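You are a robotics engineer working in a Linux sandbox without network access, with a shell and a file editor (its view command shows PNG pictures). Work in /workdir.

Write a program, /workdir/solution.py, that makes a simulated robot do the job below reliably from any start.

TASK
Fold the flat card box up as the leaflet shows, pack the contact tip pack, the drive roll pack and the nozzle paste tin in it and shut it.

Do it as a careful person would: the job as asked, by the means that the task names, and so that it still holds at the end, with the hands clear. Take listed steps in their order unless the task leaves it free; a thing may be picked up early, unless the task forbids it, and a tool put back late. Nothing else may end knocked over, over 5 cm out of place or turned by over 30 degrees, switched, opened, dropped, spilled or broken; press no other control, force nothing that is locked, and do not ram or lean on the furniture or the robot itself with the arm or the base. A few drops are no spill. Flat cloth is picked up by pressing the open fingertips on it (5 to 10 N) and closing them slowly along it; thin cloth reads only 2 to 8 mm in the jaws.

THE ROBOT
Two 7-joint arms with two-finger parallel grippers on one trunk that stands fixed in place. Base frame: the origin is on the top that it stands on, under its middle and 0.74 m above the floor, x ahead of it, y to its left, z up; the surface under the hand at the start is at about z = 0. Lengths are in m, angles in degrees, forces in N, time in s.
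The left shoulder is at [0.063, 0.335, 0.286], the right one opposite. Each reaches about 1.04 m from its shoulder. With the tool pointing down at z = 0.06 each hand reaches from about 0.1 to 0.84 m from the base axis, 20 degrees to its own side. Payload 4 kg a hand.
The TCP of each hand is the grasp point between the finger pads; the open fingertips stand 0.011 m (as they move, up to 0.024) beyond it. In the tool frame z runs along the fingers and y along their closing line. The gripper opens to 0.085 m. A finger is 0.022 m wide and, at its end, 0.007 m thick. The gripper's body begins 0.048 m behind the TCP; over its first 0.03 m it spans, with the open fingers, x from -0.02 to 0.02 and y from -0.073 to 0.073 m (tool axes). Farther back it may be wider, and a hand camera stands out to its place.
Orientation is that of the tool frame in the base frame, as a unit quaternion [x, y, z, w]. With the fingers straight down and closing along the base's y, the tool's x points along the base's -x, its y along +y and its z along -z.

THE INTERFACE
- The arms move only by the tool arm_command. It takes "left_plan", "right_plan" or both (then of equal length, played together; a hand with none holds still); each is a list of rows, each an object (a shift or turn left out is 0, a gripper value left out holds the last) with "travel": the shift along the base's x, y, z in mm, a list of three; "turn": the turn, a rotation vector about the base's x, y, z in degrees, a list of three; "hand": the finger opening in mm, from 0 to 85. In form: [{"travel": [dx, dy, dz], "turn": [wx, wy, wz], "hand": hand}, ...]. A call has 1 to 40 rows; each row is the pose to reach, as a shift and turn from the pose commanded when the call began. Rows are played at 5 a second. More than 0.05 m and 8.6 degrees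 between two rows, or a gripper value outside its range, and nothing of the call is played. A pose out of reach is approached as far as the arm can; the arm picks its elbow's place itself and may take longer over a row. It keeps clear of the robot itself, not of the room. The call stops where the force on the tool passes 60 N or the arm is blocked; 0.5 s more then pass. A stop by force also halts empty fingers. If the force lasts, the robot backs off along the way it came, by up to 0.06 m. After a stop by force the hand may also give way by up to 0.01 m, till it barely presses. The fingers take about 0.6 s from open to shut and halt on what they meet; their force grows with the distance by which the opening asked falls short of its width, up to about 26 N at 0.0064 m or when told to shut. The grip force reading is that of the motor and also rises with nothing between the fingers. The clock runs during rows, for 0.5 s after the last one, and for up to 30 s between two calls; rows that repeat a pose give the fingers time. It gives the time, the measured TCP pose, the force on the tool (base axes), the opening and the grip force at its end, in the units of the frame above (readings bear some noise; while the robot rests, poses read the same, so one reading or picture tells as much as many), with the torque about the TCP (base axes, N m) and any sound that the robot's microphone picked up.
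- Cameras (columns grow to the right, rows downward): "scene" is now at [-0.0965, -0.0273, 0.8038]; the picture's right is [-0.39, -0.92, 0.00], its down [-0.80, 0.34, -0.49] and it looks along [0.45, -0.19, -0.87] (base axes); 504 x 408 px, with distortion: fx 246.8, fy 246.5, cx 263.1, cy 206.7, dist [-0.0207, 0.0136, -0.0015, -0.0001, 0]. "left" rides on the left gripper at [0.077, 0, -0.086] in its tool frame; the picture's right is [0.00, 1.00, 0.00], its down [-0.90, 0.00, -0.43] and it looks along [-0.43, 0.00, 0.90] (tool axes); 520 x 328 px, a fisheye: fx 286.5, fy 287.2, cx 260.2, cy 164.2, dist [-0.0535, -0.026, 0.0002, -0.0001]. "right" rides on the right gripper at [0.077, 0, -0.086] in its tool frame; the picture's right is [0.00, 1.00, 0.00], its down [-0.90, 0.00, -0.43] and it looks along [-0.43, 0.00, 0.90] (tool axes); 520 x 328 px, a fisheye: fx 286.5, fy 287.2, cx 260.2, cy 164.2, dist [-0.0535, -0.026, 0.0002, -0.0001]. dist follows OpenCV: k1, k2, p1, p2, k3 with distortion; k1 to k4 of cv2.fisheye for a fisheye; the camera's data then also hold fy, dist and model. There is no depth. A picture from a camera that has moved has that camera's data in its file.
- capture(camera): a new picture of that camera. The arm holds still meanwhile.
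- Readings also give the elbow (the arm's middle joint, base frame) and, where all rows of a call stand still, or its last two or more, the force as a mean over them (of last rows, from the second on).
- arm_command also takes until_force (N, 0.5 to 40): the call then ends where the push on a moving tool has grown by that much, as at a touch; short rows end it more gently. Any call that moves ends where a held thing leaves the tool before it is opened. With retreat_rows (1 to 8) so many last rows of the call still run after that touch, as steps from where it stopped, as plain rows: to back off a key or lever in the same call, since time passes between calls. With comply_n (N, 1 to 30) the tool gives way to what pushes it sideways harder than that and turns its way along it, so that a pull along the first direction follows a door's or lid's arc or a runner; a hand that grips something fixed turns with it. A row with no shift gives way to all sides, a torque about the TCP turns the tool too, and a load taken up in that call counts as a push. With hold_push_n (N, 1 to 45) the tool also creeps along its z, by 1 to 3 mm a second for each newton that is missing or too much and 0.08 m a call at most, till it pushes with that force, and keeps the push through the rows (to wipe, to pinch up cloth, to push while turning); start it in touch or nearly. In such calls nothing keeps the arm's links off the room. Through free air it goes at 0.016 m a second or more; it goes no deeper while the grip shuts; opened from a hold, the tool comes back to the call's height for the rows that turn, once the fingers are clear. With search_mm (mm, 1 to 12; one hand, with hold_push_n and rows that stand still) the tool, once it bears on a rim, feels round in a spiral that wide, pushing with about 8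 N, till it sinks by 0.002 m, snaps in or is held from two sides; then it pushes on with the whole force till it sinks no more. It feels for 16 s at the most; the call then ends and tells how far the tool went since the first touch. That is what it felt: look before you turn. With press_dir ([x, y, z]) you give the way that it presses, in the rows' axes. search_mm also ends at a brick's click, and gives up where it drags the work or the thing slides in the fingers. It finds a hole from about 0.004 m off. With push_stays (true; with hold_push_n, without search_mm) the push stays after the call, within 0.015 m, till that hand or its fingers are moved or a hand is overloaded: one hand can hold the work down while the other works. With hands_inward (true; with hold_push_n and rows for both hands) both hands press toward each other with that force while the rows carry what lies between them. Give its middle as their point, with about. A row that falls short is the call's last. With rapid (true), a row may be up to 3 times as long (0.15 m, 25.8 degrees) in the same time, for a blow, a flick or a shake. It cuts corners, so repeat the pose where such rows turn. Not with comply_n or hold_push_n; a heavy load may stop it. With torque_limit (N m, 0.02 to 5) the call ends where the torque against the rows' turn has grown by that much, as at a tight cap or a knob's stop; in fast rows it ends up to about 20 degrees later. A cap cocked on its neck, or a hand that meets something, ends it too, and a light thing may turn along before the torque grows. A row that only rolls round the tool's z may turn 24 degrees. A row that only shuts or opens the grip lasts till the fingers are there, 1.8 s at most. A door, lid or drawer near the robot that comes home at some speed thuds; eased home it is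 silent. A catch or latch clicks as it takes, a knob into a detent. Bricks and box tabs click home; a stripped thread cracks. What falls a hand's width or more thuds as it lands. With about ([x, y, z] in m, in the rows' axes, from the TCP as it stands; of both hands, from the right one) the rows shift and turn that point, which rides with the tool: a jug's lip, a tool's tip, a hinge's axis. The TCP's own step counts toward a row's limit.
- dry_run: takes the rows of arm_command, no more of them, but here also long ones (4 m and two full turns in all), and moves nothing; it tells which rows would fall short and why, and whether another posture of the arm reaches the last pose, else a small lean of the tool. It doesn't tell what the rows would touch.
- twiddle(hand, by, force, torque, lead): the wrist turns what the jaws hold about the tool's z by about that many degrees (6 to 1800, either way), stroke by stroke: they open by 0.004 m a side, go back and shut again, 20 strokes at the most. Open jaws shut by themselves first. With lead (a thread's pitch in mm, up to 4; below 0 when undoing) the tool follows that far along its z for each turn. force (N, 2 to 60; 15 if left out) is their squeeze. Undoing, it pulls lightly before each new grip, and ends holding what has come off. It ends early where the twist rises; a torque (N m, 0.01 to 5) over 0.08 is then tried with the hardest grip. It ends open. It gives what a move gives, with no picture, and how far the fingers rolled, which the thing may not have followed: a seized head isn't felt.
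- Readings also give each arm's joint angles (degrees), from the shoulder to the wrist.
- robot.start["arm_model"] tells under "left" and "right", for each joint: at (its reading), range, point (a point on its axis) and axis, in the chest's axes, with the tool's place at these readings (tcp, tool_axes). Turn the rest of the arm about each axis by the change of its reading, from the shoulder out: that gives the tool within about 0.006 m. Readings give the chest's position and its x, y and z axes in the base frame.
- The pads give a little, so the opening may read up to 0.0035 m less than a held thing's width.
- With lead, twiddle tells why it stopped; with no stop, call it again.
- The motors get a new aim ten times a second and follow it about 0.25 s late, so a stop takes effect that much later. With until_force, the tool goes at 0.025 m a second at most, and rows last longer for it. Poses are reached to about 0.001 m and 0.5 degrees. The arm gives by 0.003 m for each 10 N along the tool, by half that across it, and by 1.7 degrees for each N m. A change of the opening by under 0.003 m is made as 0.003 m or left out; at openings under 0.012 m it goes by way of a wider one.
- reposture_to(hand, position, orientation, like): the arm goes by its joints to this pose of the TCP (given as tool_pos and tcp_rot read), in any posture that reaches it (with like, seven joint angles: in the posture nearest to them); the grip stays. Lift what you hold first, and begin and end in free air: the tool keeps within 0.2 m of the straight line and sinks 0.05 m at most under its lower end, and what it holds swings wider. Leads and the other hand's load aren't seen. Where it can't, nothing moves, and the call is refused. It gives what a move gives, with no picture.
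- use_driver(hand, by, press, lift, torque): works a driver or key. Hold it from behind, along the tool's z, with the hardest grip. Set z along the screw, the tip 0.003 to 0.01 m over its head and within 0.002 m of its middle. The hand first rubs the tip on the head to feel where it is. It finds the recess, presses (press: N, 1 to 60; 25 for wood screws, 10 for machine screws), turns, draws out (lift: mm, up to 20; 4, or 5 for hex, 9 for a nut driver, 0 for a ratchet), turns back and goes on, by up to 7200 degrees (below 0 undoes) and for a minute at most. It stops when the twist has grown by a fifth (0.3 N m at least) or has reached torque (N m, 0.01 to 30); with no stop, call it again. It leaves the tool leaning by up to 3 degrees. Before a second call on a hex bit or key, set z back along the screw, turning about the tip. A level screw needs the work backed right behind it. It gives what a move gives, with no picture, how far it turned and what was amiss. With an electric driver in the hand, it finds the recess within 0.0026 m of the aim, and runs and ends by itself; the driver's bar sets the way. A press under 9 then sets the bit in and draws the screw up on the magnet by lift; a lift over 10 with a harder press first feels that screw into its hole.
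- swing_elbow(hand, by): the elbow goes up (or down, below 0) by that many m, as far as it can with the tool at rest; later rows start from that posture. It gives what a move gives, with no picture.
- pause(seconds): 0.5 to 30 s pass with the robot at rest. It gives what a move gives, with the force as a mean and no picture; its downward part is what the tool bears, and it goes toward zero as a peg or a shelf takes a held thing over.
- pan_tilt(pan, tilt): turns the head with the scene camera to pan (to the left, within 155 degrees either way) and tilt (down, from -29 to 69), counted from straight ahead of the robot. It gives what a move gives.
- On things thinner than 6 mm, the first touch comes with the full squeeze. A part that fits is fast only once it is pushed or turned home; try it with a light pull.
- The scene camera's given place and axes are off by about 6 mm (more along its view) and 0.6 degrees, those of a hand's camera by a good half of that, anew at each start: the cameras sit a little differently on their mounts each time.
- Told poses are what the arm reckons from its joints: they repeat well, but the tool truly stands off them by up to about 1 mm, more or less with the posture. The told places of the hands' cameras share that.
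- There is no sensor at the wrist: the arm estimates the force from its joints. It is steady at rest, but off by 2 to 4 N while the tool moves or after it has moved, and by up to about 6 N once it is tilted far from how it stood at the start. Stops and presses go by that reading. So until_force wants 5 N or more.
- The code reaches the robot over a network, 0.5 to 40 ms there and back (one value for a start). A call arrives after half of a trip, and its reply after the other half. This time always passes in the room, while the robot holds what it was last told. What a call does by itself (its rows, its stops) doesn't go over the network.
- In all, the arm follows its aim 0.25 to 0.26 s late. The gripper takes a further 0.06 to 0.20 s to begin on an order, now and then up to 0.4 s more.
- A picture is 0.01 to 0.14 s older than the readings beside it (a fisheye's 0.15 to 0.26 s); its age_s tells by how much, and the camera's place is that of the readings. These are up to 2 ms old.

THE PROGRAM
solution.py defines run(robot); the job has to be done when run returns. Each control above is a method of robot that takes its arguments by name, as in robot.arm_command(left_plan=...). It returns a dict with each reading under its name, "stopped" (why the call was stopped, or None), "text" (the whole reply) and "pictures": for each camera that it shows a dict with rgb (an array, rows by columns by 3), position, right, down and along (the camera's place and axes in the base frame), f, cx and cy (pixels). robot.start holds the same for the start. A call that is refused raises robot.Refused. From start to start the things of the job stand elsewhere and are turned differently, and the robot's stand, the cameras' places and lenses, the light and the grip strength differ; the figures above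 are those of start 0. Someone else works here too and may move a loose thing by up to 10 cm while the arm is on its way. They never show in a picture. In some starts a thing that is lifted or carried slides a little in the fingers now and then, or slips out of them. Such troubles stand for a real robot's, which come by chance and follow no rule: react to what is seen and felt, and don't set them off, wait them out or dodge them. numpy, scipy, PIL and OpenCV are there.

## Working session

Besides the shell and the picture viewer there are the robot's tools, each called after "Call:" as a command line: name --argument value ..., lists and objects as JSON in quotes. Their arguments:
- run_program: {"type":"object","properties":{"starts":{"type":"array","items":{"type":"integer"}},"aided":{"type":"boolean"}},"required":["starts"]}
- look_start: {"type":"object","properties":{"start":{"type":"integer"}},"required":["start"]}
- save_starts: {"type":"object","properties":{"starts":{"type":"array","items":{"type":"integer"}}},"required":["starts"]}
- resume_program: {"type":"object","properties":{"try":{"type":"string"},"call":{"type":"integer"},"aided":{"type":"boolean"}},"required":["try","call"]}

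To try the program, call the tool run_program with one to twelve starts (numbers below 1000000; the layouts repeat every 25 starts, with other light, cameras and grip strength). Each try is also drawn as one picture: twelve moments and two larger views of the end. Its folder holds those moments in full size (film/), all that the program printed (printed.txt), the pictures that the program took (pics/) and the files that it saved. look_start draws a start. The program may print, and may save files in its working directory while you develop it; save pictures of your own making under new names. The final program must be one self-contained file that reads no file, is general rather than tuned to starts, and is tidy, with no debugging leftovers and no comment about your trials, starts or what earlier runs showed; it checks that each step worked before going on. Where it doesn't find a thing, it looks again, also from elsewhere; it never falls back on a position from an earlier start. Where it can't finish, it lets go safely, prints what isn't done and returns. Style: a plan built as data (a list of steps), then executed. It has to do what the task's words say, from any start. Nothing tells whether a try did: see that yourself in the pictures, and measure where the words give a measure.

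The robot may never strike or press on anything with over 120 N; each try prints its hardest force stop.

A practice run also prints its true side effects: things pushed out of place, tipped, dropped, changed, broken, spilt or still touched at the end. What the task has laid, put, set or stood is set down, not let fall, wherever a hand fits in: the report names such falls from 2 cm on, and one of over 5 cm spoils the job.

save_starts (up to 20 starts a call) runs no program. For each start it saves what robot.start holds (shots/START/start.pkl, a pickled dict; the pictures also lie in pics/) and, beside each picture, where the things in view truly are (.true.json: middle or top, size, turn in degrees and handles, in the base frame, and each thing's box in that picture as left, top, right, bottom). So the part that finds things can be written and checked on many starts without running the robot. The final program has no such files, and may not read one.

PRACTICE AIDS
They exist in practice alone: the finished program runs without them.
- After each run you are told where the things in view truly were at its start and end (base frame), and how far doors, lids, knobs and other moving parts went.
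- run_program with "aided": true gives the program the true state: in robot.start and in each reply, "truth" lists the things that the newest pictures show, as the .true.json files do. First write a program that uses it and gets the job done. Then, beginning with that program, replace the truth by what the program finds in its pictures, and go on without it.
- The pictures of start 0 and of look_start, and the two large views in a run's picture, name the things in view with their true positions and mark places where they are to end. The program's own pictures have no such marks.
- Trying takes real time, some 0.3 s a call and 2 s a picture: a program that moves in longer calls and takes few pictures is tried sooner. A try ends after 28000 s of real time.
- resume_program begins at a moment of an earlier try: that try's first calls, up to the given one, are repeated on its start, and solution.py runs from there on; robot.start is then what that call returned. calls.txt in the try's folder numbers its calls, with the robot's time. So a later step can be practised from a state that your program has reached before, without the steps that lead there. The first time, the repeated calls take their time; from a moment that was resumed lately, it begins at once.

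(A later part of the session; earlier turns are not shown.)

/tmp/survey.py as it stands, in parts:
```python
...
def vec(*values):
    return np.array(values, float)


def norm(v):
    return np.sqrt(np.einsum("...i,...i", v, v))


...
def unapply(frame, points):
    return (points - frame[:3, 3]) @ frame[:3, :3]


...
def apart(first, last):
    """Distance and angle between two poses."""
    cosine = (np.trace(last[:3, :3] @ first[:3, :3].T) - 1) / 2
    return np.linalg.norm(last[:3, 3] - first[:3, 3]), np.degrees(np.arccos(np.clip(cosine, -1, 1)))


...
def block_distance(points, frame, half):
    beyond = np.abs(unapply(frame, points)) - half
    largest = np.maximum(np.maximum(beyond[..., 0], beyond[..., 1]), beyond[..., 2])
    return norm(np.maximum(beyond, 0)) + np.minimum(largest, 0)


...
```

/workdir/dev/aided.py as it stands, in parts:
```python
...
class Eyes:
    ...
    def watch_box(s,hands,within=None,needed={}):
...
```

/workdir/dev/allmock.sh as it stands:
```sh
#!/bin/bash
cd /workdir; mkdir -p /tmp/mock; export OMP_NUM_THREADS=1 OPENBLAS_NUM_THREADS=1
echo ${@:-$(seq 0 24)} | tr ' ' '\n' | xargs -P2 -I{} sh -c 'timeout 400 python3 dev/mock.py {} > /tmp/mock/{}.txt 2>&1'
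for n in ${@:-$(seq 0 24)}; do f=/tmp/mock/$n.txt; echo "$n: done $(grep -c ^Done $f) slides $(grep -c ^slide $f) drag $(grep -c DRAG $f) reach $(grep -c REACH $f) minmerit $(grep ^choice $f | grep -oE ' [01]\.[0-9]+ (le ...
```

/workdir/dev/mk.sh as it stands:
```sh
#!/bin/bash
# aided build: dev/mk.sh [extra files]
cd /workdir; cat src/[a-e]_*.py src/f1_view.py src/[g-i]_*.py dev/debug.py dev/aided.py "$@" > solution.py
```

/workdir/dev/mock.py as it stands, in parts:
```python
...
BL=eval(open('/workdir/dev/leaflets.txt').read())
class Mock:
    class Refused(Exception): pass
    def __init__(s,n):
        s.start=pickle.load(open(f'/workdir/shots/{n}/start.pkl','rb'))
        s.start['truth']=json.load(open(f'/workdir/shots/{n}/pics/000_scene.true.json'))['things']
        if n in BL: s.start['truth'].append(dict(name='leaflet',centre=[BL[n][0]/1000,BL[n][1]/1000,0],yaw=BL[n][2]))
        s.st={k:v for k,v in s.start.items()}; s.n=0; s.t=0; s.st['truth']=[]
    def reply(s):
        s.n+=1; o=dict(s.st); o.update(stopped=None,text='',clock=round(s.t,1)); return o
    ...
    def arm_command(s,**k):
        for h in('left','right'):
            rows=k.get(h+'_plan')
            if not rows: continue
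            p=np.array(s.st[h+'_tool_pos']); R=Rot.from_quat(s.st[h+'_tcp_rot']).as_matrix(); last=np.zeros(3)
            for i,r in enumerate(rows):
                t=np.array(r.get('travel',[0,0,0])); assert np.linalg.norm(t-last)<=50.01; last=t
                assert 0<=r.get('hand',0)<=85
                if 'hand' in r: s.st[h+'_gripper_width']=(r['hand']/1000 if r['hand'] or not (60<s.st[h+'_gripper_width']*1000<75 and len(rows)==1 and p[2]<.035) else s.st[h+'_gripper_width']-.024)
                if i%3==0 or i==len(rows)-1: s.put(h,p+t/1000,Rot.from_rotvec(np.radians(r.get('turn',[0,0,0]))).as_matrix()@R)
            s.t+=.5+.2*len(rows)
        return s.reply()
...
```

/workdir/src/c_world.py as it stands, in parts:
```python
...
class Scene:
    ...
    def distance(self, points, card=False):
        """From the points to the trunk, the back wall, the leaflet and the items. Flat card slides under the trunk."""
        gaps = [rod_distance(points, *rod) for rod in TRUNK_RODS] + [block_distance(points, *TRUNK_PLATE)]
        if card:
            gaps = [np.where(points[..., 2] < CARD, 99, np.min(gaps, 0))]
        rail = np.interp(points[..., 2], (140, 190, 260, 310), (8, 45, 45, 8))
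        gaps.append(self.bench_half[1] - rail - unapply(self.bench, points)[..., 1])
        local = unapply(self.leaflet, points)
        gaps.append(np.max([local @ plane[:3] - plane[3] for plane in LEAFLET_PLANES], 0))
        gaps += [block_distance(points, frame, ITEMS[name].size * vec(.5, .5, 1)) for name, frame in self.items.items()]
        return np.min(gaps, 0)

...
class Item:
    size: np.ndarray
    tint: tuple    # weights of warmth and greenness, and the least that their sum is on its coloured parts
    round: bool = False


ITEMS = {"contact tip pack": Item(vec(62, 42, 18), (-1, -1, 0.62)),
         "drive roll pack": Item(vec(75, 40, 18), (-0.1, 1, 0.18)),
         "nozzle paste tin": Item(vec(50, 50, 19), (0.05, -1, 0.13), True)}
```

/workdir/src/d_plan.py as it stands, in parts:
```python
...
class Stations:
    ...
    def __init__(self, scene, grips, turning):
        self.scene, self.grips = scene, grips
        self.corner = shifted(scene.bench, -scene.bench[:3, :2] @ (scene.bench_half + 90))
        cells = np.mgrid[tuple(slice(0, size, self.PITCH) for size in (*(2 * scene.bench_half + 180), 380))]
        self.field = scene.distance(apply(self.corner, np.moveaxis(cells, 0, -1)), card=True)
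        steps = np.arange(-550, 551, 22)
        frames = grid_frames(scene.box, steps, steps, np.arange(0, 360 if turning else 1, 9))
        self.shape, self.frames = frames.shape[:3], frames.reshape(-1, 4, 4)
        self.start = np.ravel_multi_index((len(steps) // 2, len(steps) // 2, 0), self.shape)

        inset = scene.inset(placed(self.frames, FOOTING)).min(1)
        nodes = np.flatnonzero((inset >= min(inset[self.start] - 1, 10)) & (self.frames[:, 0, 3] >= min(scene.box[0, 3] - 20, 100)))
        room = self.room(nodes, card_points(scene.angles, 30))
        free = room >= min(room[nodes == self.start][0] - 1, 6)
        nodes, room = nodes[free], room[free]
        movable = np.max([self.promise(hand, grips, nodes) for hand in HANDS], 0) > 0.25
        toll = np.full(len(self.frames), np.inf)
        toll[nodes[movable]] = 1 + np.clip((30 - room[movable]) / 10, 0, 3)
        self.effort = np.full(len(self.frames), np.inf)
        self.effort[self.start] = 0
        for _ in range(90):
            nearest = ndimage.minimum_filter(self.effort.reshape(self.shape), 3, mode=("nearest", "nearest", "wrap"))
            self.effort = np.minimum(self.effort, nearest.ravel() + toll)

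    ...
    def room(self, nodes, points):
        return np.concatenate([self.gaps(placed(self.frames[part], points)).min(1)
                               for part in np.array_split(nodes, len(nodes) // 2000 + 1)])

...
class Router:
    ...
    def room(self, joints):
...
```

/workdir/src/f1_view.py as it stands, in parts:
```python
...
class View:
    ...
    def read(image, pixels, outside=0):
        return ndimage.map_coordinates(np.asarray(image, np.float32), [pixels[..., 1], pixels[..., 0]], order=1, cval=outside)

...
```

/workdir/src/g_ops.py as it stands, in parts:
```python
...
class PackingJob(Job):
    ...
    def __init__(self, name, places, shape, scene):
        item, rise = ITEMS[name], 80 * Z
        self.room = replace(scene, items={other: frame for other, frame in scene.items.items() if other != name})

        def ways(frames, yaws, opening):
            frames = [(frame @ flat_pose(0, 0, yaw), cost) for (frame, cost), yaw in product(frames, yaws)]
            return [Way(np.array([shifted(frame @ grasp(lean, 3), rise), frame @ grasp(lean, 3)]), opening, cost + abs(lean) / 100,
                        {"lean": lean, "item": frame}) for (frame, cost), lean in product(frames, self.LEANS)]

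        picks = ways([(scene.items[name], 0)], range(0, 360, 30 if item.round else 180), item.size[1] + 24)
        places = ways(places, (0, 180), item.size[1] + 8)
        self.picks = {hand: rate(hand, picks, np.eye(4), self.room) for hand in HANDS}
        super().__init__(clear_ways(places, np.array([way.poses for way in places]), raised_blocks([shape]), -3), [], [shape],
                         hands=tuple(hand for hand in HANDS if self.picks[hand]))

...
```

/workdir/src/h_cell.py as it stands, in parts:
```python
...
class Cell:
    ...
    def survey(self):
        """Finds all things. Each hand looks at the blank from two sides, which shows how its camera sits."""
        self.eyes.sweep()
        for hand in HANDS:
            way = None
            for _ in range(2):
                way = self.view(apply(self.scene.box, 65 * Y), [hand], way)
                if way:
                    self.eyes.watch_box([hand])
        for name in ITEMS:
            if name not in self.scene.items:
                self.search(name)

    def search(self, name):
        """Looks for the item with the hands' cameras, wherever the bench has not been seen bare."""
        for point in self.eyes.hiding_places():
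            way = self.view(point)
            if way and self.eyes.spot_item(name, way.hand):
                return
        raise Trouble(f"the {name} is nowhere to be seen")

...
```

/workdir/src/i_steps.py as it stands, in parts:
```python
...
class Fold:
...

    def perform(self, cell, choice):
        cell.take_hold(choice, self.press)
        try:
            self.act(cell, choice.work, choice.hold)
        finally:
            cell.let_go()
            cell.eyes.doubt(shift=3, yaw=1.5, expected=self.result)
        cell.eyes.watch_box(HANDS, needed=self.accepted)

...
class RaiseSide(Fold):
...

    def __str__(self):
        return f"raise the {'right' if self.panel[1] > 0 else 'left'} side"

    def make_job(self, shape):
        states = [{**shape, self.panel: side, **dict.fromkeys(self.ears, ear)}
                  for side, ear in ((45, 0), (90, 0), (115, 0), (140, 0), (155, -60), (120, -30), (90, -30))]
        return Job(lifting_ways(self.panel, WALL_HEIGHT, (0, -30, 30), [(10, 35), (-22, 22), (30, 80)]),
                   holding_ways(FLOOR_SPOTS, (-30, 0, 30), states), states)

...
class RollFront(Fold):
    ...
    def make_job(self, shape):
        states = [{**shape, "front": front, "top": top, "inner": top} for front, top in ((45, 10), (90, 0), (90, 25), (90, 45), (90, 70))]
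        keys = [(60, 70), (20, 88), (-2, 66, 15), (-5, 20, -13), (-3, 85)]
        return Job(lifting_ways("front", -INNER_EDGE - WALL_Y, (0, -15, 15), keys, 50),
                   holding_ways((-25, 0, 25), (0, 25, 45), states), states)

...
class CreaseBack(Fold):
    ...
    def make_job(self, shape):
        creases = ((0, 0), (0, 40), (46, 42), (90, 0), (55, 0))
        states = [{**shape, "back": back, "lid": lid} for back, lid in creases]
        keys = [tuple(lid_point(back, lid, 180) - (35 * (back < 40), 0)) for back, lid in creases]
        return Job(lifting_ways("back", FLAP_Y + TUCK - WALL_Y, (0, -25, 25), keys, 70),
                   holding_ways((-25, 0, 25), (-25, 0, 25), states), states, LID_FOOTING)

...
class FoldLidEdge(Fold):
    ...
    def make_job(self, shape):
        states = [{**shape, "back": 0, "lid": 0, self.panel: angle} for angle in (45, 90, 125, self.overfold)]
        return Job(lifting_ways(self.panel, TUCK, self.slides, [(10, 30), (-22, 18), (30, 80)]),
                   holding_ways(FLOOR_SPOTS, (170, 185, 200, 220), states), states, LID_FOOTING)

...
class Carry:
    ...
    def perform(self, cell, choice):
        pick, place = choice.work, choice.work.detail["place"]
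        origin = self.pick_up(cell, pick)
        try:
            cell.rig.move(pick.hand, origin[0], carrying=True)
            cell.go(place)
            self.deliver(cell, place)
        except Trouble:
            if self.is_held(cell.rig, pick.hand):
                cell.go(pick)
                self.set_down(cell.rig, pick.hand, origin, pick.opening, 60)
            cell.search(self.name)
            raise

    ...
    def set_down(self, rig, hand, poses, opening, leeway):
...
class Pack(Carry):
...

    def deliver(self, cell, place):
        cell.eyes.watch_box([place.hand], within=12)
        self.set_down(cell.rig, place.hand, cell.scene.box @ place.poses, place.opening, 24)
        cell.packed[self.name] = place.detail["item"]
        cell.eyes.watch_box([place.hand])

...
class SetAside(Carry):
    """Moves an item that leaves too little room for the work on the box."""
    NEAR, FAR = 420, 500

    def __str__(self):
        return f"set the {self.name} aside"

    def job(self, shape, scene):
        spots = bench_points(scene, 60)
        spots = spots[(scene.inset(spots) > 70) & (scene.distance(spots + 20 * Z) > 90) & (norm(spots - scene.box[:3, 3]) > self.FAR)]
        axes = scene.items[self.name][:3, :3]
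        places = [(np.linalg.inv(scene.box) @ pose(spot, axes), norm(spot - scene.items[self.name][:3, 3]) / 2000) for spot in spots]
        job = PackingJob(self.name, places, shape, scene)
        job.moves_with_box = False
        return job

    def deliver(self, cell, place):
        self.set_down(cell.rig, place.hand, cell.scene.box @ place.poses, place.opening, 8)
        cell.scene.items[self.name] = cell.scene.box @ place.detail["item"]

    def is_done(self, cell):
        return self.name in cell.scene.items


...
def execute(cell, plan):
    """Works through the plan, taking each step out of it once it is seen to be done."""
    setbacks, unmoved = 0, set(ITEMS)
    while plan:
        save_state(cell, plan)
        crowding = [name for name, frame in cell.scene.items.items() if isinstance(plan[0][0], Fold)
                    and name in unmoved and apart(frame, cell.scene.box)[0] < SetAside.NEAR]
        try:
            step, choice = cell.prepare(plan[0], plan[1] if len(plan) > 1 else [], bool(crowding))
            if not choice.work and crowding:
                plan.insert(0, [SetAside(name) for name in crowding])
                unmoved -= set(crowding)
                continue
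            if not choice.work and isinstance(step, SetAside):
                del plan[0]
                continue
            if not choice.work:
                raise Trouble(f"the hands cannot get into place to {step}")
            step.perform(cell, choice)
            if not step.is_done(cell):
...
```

View /workdir/pics/v.png

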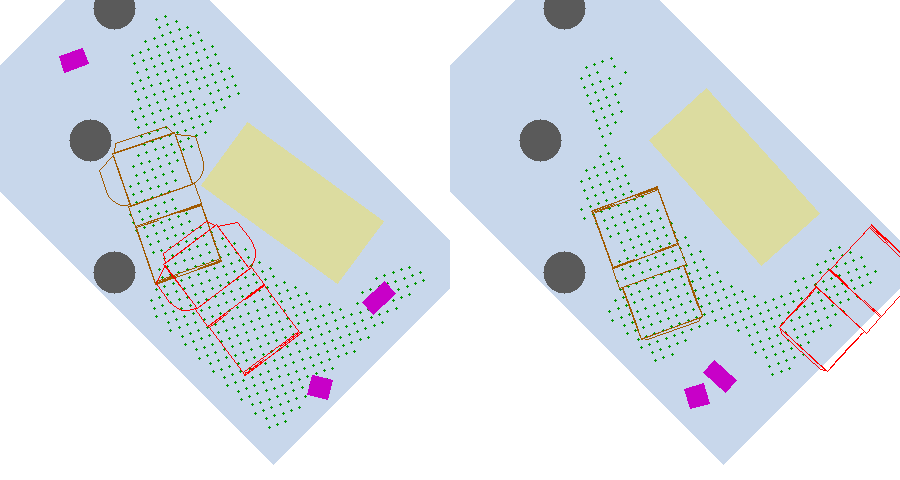

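```bash
cd /workdir; python3 - <<'E'
s=open('src/c_world.py').read()
s=s.replace('''        gaps += [block_distance(points, frame, ITEMS[name].size * vec(.5, .5, 1)) for name, frame in self.items.items()]
''','''        gaps += [ITEMS[name].distance(points, frame) for name, frame in self.items.items()]
''').replace('''    round: bool = False

''','''    round: bool = False

    def distance(self, points, frame):
        if self.round:
            local = unapply(frame, points)
            return np.maximum(norm(local[..., :2]) - self.size[0] / 2, local[..., 2] - self.size[2])
        return block_distance(points, frame, self.size * vec(.5, .5, 1))

''')
open('src/c_world.py','w').write(s)
s=open('src/d_plan.py').read()
s=s.replace('''        free = room >= min(room[nodes == self.start][0] - 1, 6)
''','''        away = norm(np.array(np.unravel_index(nodes, self.shape)[:2]).T - len(steps) // 2)
        free = room >= np.minimum(room[nodes == self.start][0] - 1 + 3 * np.maximum(away - 2, 0), 6)
''')
open('src/d_plan.py','w').write(s)
s=open('src/g_ops.py').read()
s=s.replace('''        picks = ways([(scene.items[name], 0)], range(0, 360, 30 if item.round else 180), item.size[1] + 24)
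''','''        picks = [way for spare, cost in ((24, 0), (12, 0.2)) for way in ways(
            [(scene.items[name], cost)], range(0, 360, 30 if item.round else 180), item.size[1] + spare)]
''')
open('src/g_ops.py','w').write(s)
s=open('src/i_steps.py').read()
s=s.replace("for side, ear in ((45, 0), (90, 0),","for side, ear in ((10, 0), (25, 0), (45, 0), (90, 0),")
s=s.replace("for front, top in ((45, 10), (90, 0),","for front, top in ((0, 6), (12, 15), (45, 10), (90, 0),")
s=s.replace('''        states = [{**shape, "back": back, "lid": lid} for back, lid in creases]
        keys''','''        states = [{**shape, "back": back, "lid": lid} for back, lid in creases + ((0, 5), (7, 9), (0, 26), (30, 15))]
        keys''')
s=s.replace("for angle in (45, 90, 125, self.overfold)]","for angle in (15, 45, 90, 125, self.overfold)]")
s=s.replace('''    def perform(self, cell, choice):
        cell.take_hold''','''    def crowding(self, scene):
        return {name for name, frame in scene.items.items() if apart(frame, scene.box)[0] < 420}

    def perform(self, cell, choice):
        cell.take_hold''')
s=s.replace('''    def deliver(self, cell, place):
        cell.eyes.watch_box([place.hand], within=12)''','''    def crowding(self, scene):
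        return {name for name, frame in scene.items.items() if apart(frame, scene.items[self.name])[0] < 100} - {self.name}

    def deliver(self, cell, place):
        cell.eyes.watch_box([place.hand], within=12)''')
s=s.replace('''    NEAR, FAR = 420, 500

    def __str__(self):
        return f"set the {self.name} aside"
''','''
    def __str__(self):
        return f"set the {self.name} aside"

    def crowding(self, scene):
        return set()
''').replace("> self.FAR)]","> 500)]")
s=s.replace('''        crowding = [name for name, frame in cell.scene.items.items() if isinstance(plan[0][0], Fold)
                    and name in unmoved and apart(frame, cell.scene.box)[0] < SetAside.NEAR]
        try:
''','''        try:
            for name in ITEMS:
                if name not in cell.scene.items and name not in cell.packed:
                    cell.search(name)
            crowding = plan[0][0].crowding(cell.scene) & unmoved
''').replace("[SetAside(name) for name in crowding])\n                unmoved -= set(crowding)","[SetAside(name) for name in sorted(crowding)])\n                unmoved -= crowding")
s=s.replace('''                self.set_down(cell.rig, pick.hand, origin, pick.opening, 60)
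            cell.search(self.name)
''','''                self.set_down(cell.rig, pick.hand, origin, pick.opening, 60)
''')
open('src/i_steps.py','w').write(s)
s=open('src/h_cell.py').read()
s=s.replace('''        for name in ITEMS:
            if name not in self.scene.items:
                self.search(name)
''','')
open('src/h_cell.py','w').write(s)
E
dev/mk.sh; dev/allmock.sh | cut -c1-150; grep -c "Done: set" /tmp/mock/*.txt | grep -v :0
```

```text
0: done 18 slides 5 drag 1 reach 0 minmerit  0.55 right |  |  | mock ok 360 calls 706 s; cpu 23
1: done 15 slides 11 drag 1 reach 0 minmerit  0.52 left |  |  | mock ok 379 calls 746 s; cpu 29
2: done 15 slides 8 drag 0 reach 0 minmerit  0.63 right |  |  | mock ok 326 calls 643 s; cpu 23
3: done 15 slides 6 drag 0 reach 0 minmerit  0.43 right |  |  | mock ok 309 calls 606 s; cpu 23
4: done 12 slides 3 drag 0 reach 0 minmerit  0.48 left |  the fingers did not close on the drive roll pack |  pack the drive roll pack | mock ok 262 c
5: done 15 slides 8 drag 0 reach 2 minmerit  0.58 left |  |  | mock ok 327 calls 651 s; cpu 22
6: done 15 slides 5 drag 0 reach 0 minmerit  0.46 right |  |  | mock ok 302 calls 582 s; cpu 17
7: done 15 slides 4 drag 0 reach 1 minmerit  0.49 left |  |  | mock ok 300 calls 598 s; cpu 19
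8: done 15 slides 4 drag 0 reach 1 minmerit  0.46 right |  |  | mock ok 304 calls 597 s; cpu 17
9: done 15 slides 10 drag 1 reach 0 minmerit  0.46 right |  |  | mock ok 354 calls 685 s; cpu 21
10: done 15 slides 8 drag 0 reach 1 minmerit  0.6 left |  |  | mock ok 337 calls 664 s; cpu 27
11: done 15 slides 4 drag 0 reach 3 minmerit  0.45 left |  |  | mock ok 292 calls 572 s; cpu 18
12: done 15 slides 4 drag 0 reach 3 minmerit  0.52 left |  |  | mock ok 288 calls 565 s; cpu 18
13: done 15 slides 8 drag 0 reach 0 minmerit  0.37 right |  |  | mock ok 349 calls 665 s; cpu 19
14: done 15 slides 2 drag 0 reach 0 minmerit  0.43 right |  |  | mock ok 285 calls 579 s; cpu 14
15: done 15 slides 4 drag 0 reach 0 minmerit  0.58 left |  |  | mock ok 295 calls 579 s; cpu 19
16: done 15 slides 12 drag 0 reach 0 minmerit  0.66 left |  |  | mock ok 396 calls 777 s; cpu 24
17: done 15 slides 8 drag 1 reach 0 minmerit  0.42 left |  |  | mock ok 361 calls 710 s; cpu 21
18: done 15 slides 9 drag 0 reach 1 minmerit  0.46 right |  |  | mock ok 367 calls 698 s; cpu 24
19: done 15 slides 5 drag 0 reach 0 minmerit  0.65 left |  |  | mock ok 293 calls 583 s; cpu 20
20: done 15 slides 8 drag 1 reach 0 minmerit  0.44 right |  |  | mock ok 347 calls 681 s; cpu 28
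21: done 15 slides 5 drag 1 reach 2 minmerit  0.43 left |  |  | mock ok 305 calls 589 s; cpu 19
22: done 15 slides 11 drag 0 reach 0 minmerit  0.42 left |  |  | mock ok 358 calls 692 s; cpu 23
23: done 18 slides 3 drag 0 reach 4 minmerit  0.42 left |  |  | mock ok 361 calls 731 s; cpu 40
24: done 15 slides 9 drag 0 reach 0 minmerit  0.42 left |  |  | mock ok 341 calls 655 s; cpu 23
/tmp/mock/0.txt:3
/tmp/mock/23.txt:3
```

```bash
cd /workdir; python3 - <<'E'
s=open('dev/mock.py').read()
a=s.index("                if 'hand' in r:"); b=s.index("                if i%3==0")
s=s[:a]+"""                if 'hand' in r: s.st[h+'_gripper_width']=r['hand']/1000 or max([0]+[G['ITEMS'][n].size[1]/1000 for n,f in CELL[0].scene.items.items() if np.linalg.norm(f[:3,3]-1000*p)<45 and len(rows)==1])
"""+s[b:]
s=s.replace("class Mock:","CELL=[]; _ci=G['Cell'].__init__; G['Cell'].__init__=lambda s,r:(_ci(s,r),CELL.append(s))[0]\nclass Mock:")
open('dev/mock.py','w').write(s)
E
dev/allmock.sh 4 | cut -c1-150
```

```text
4: done 15 slides 3 drag 0 reach 0 minmerit  0.48 left |  |  | mock ok 291 calls 581 s; cpu 13
```

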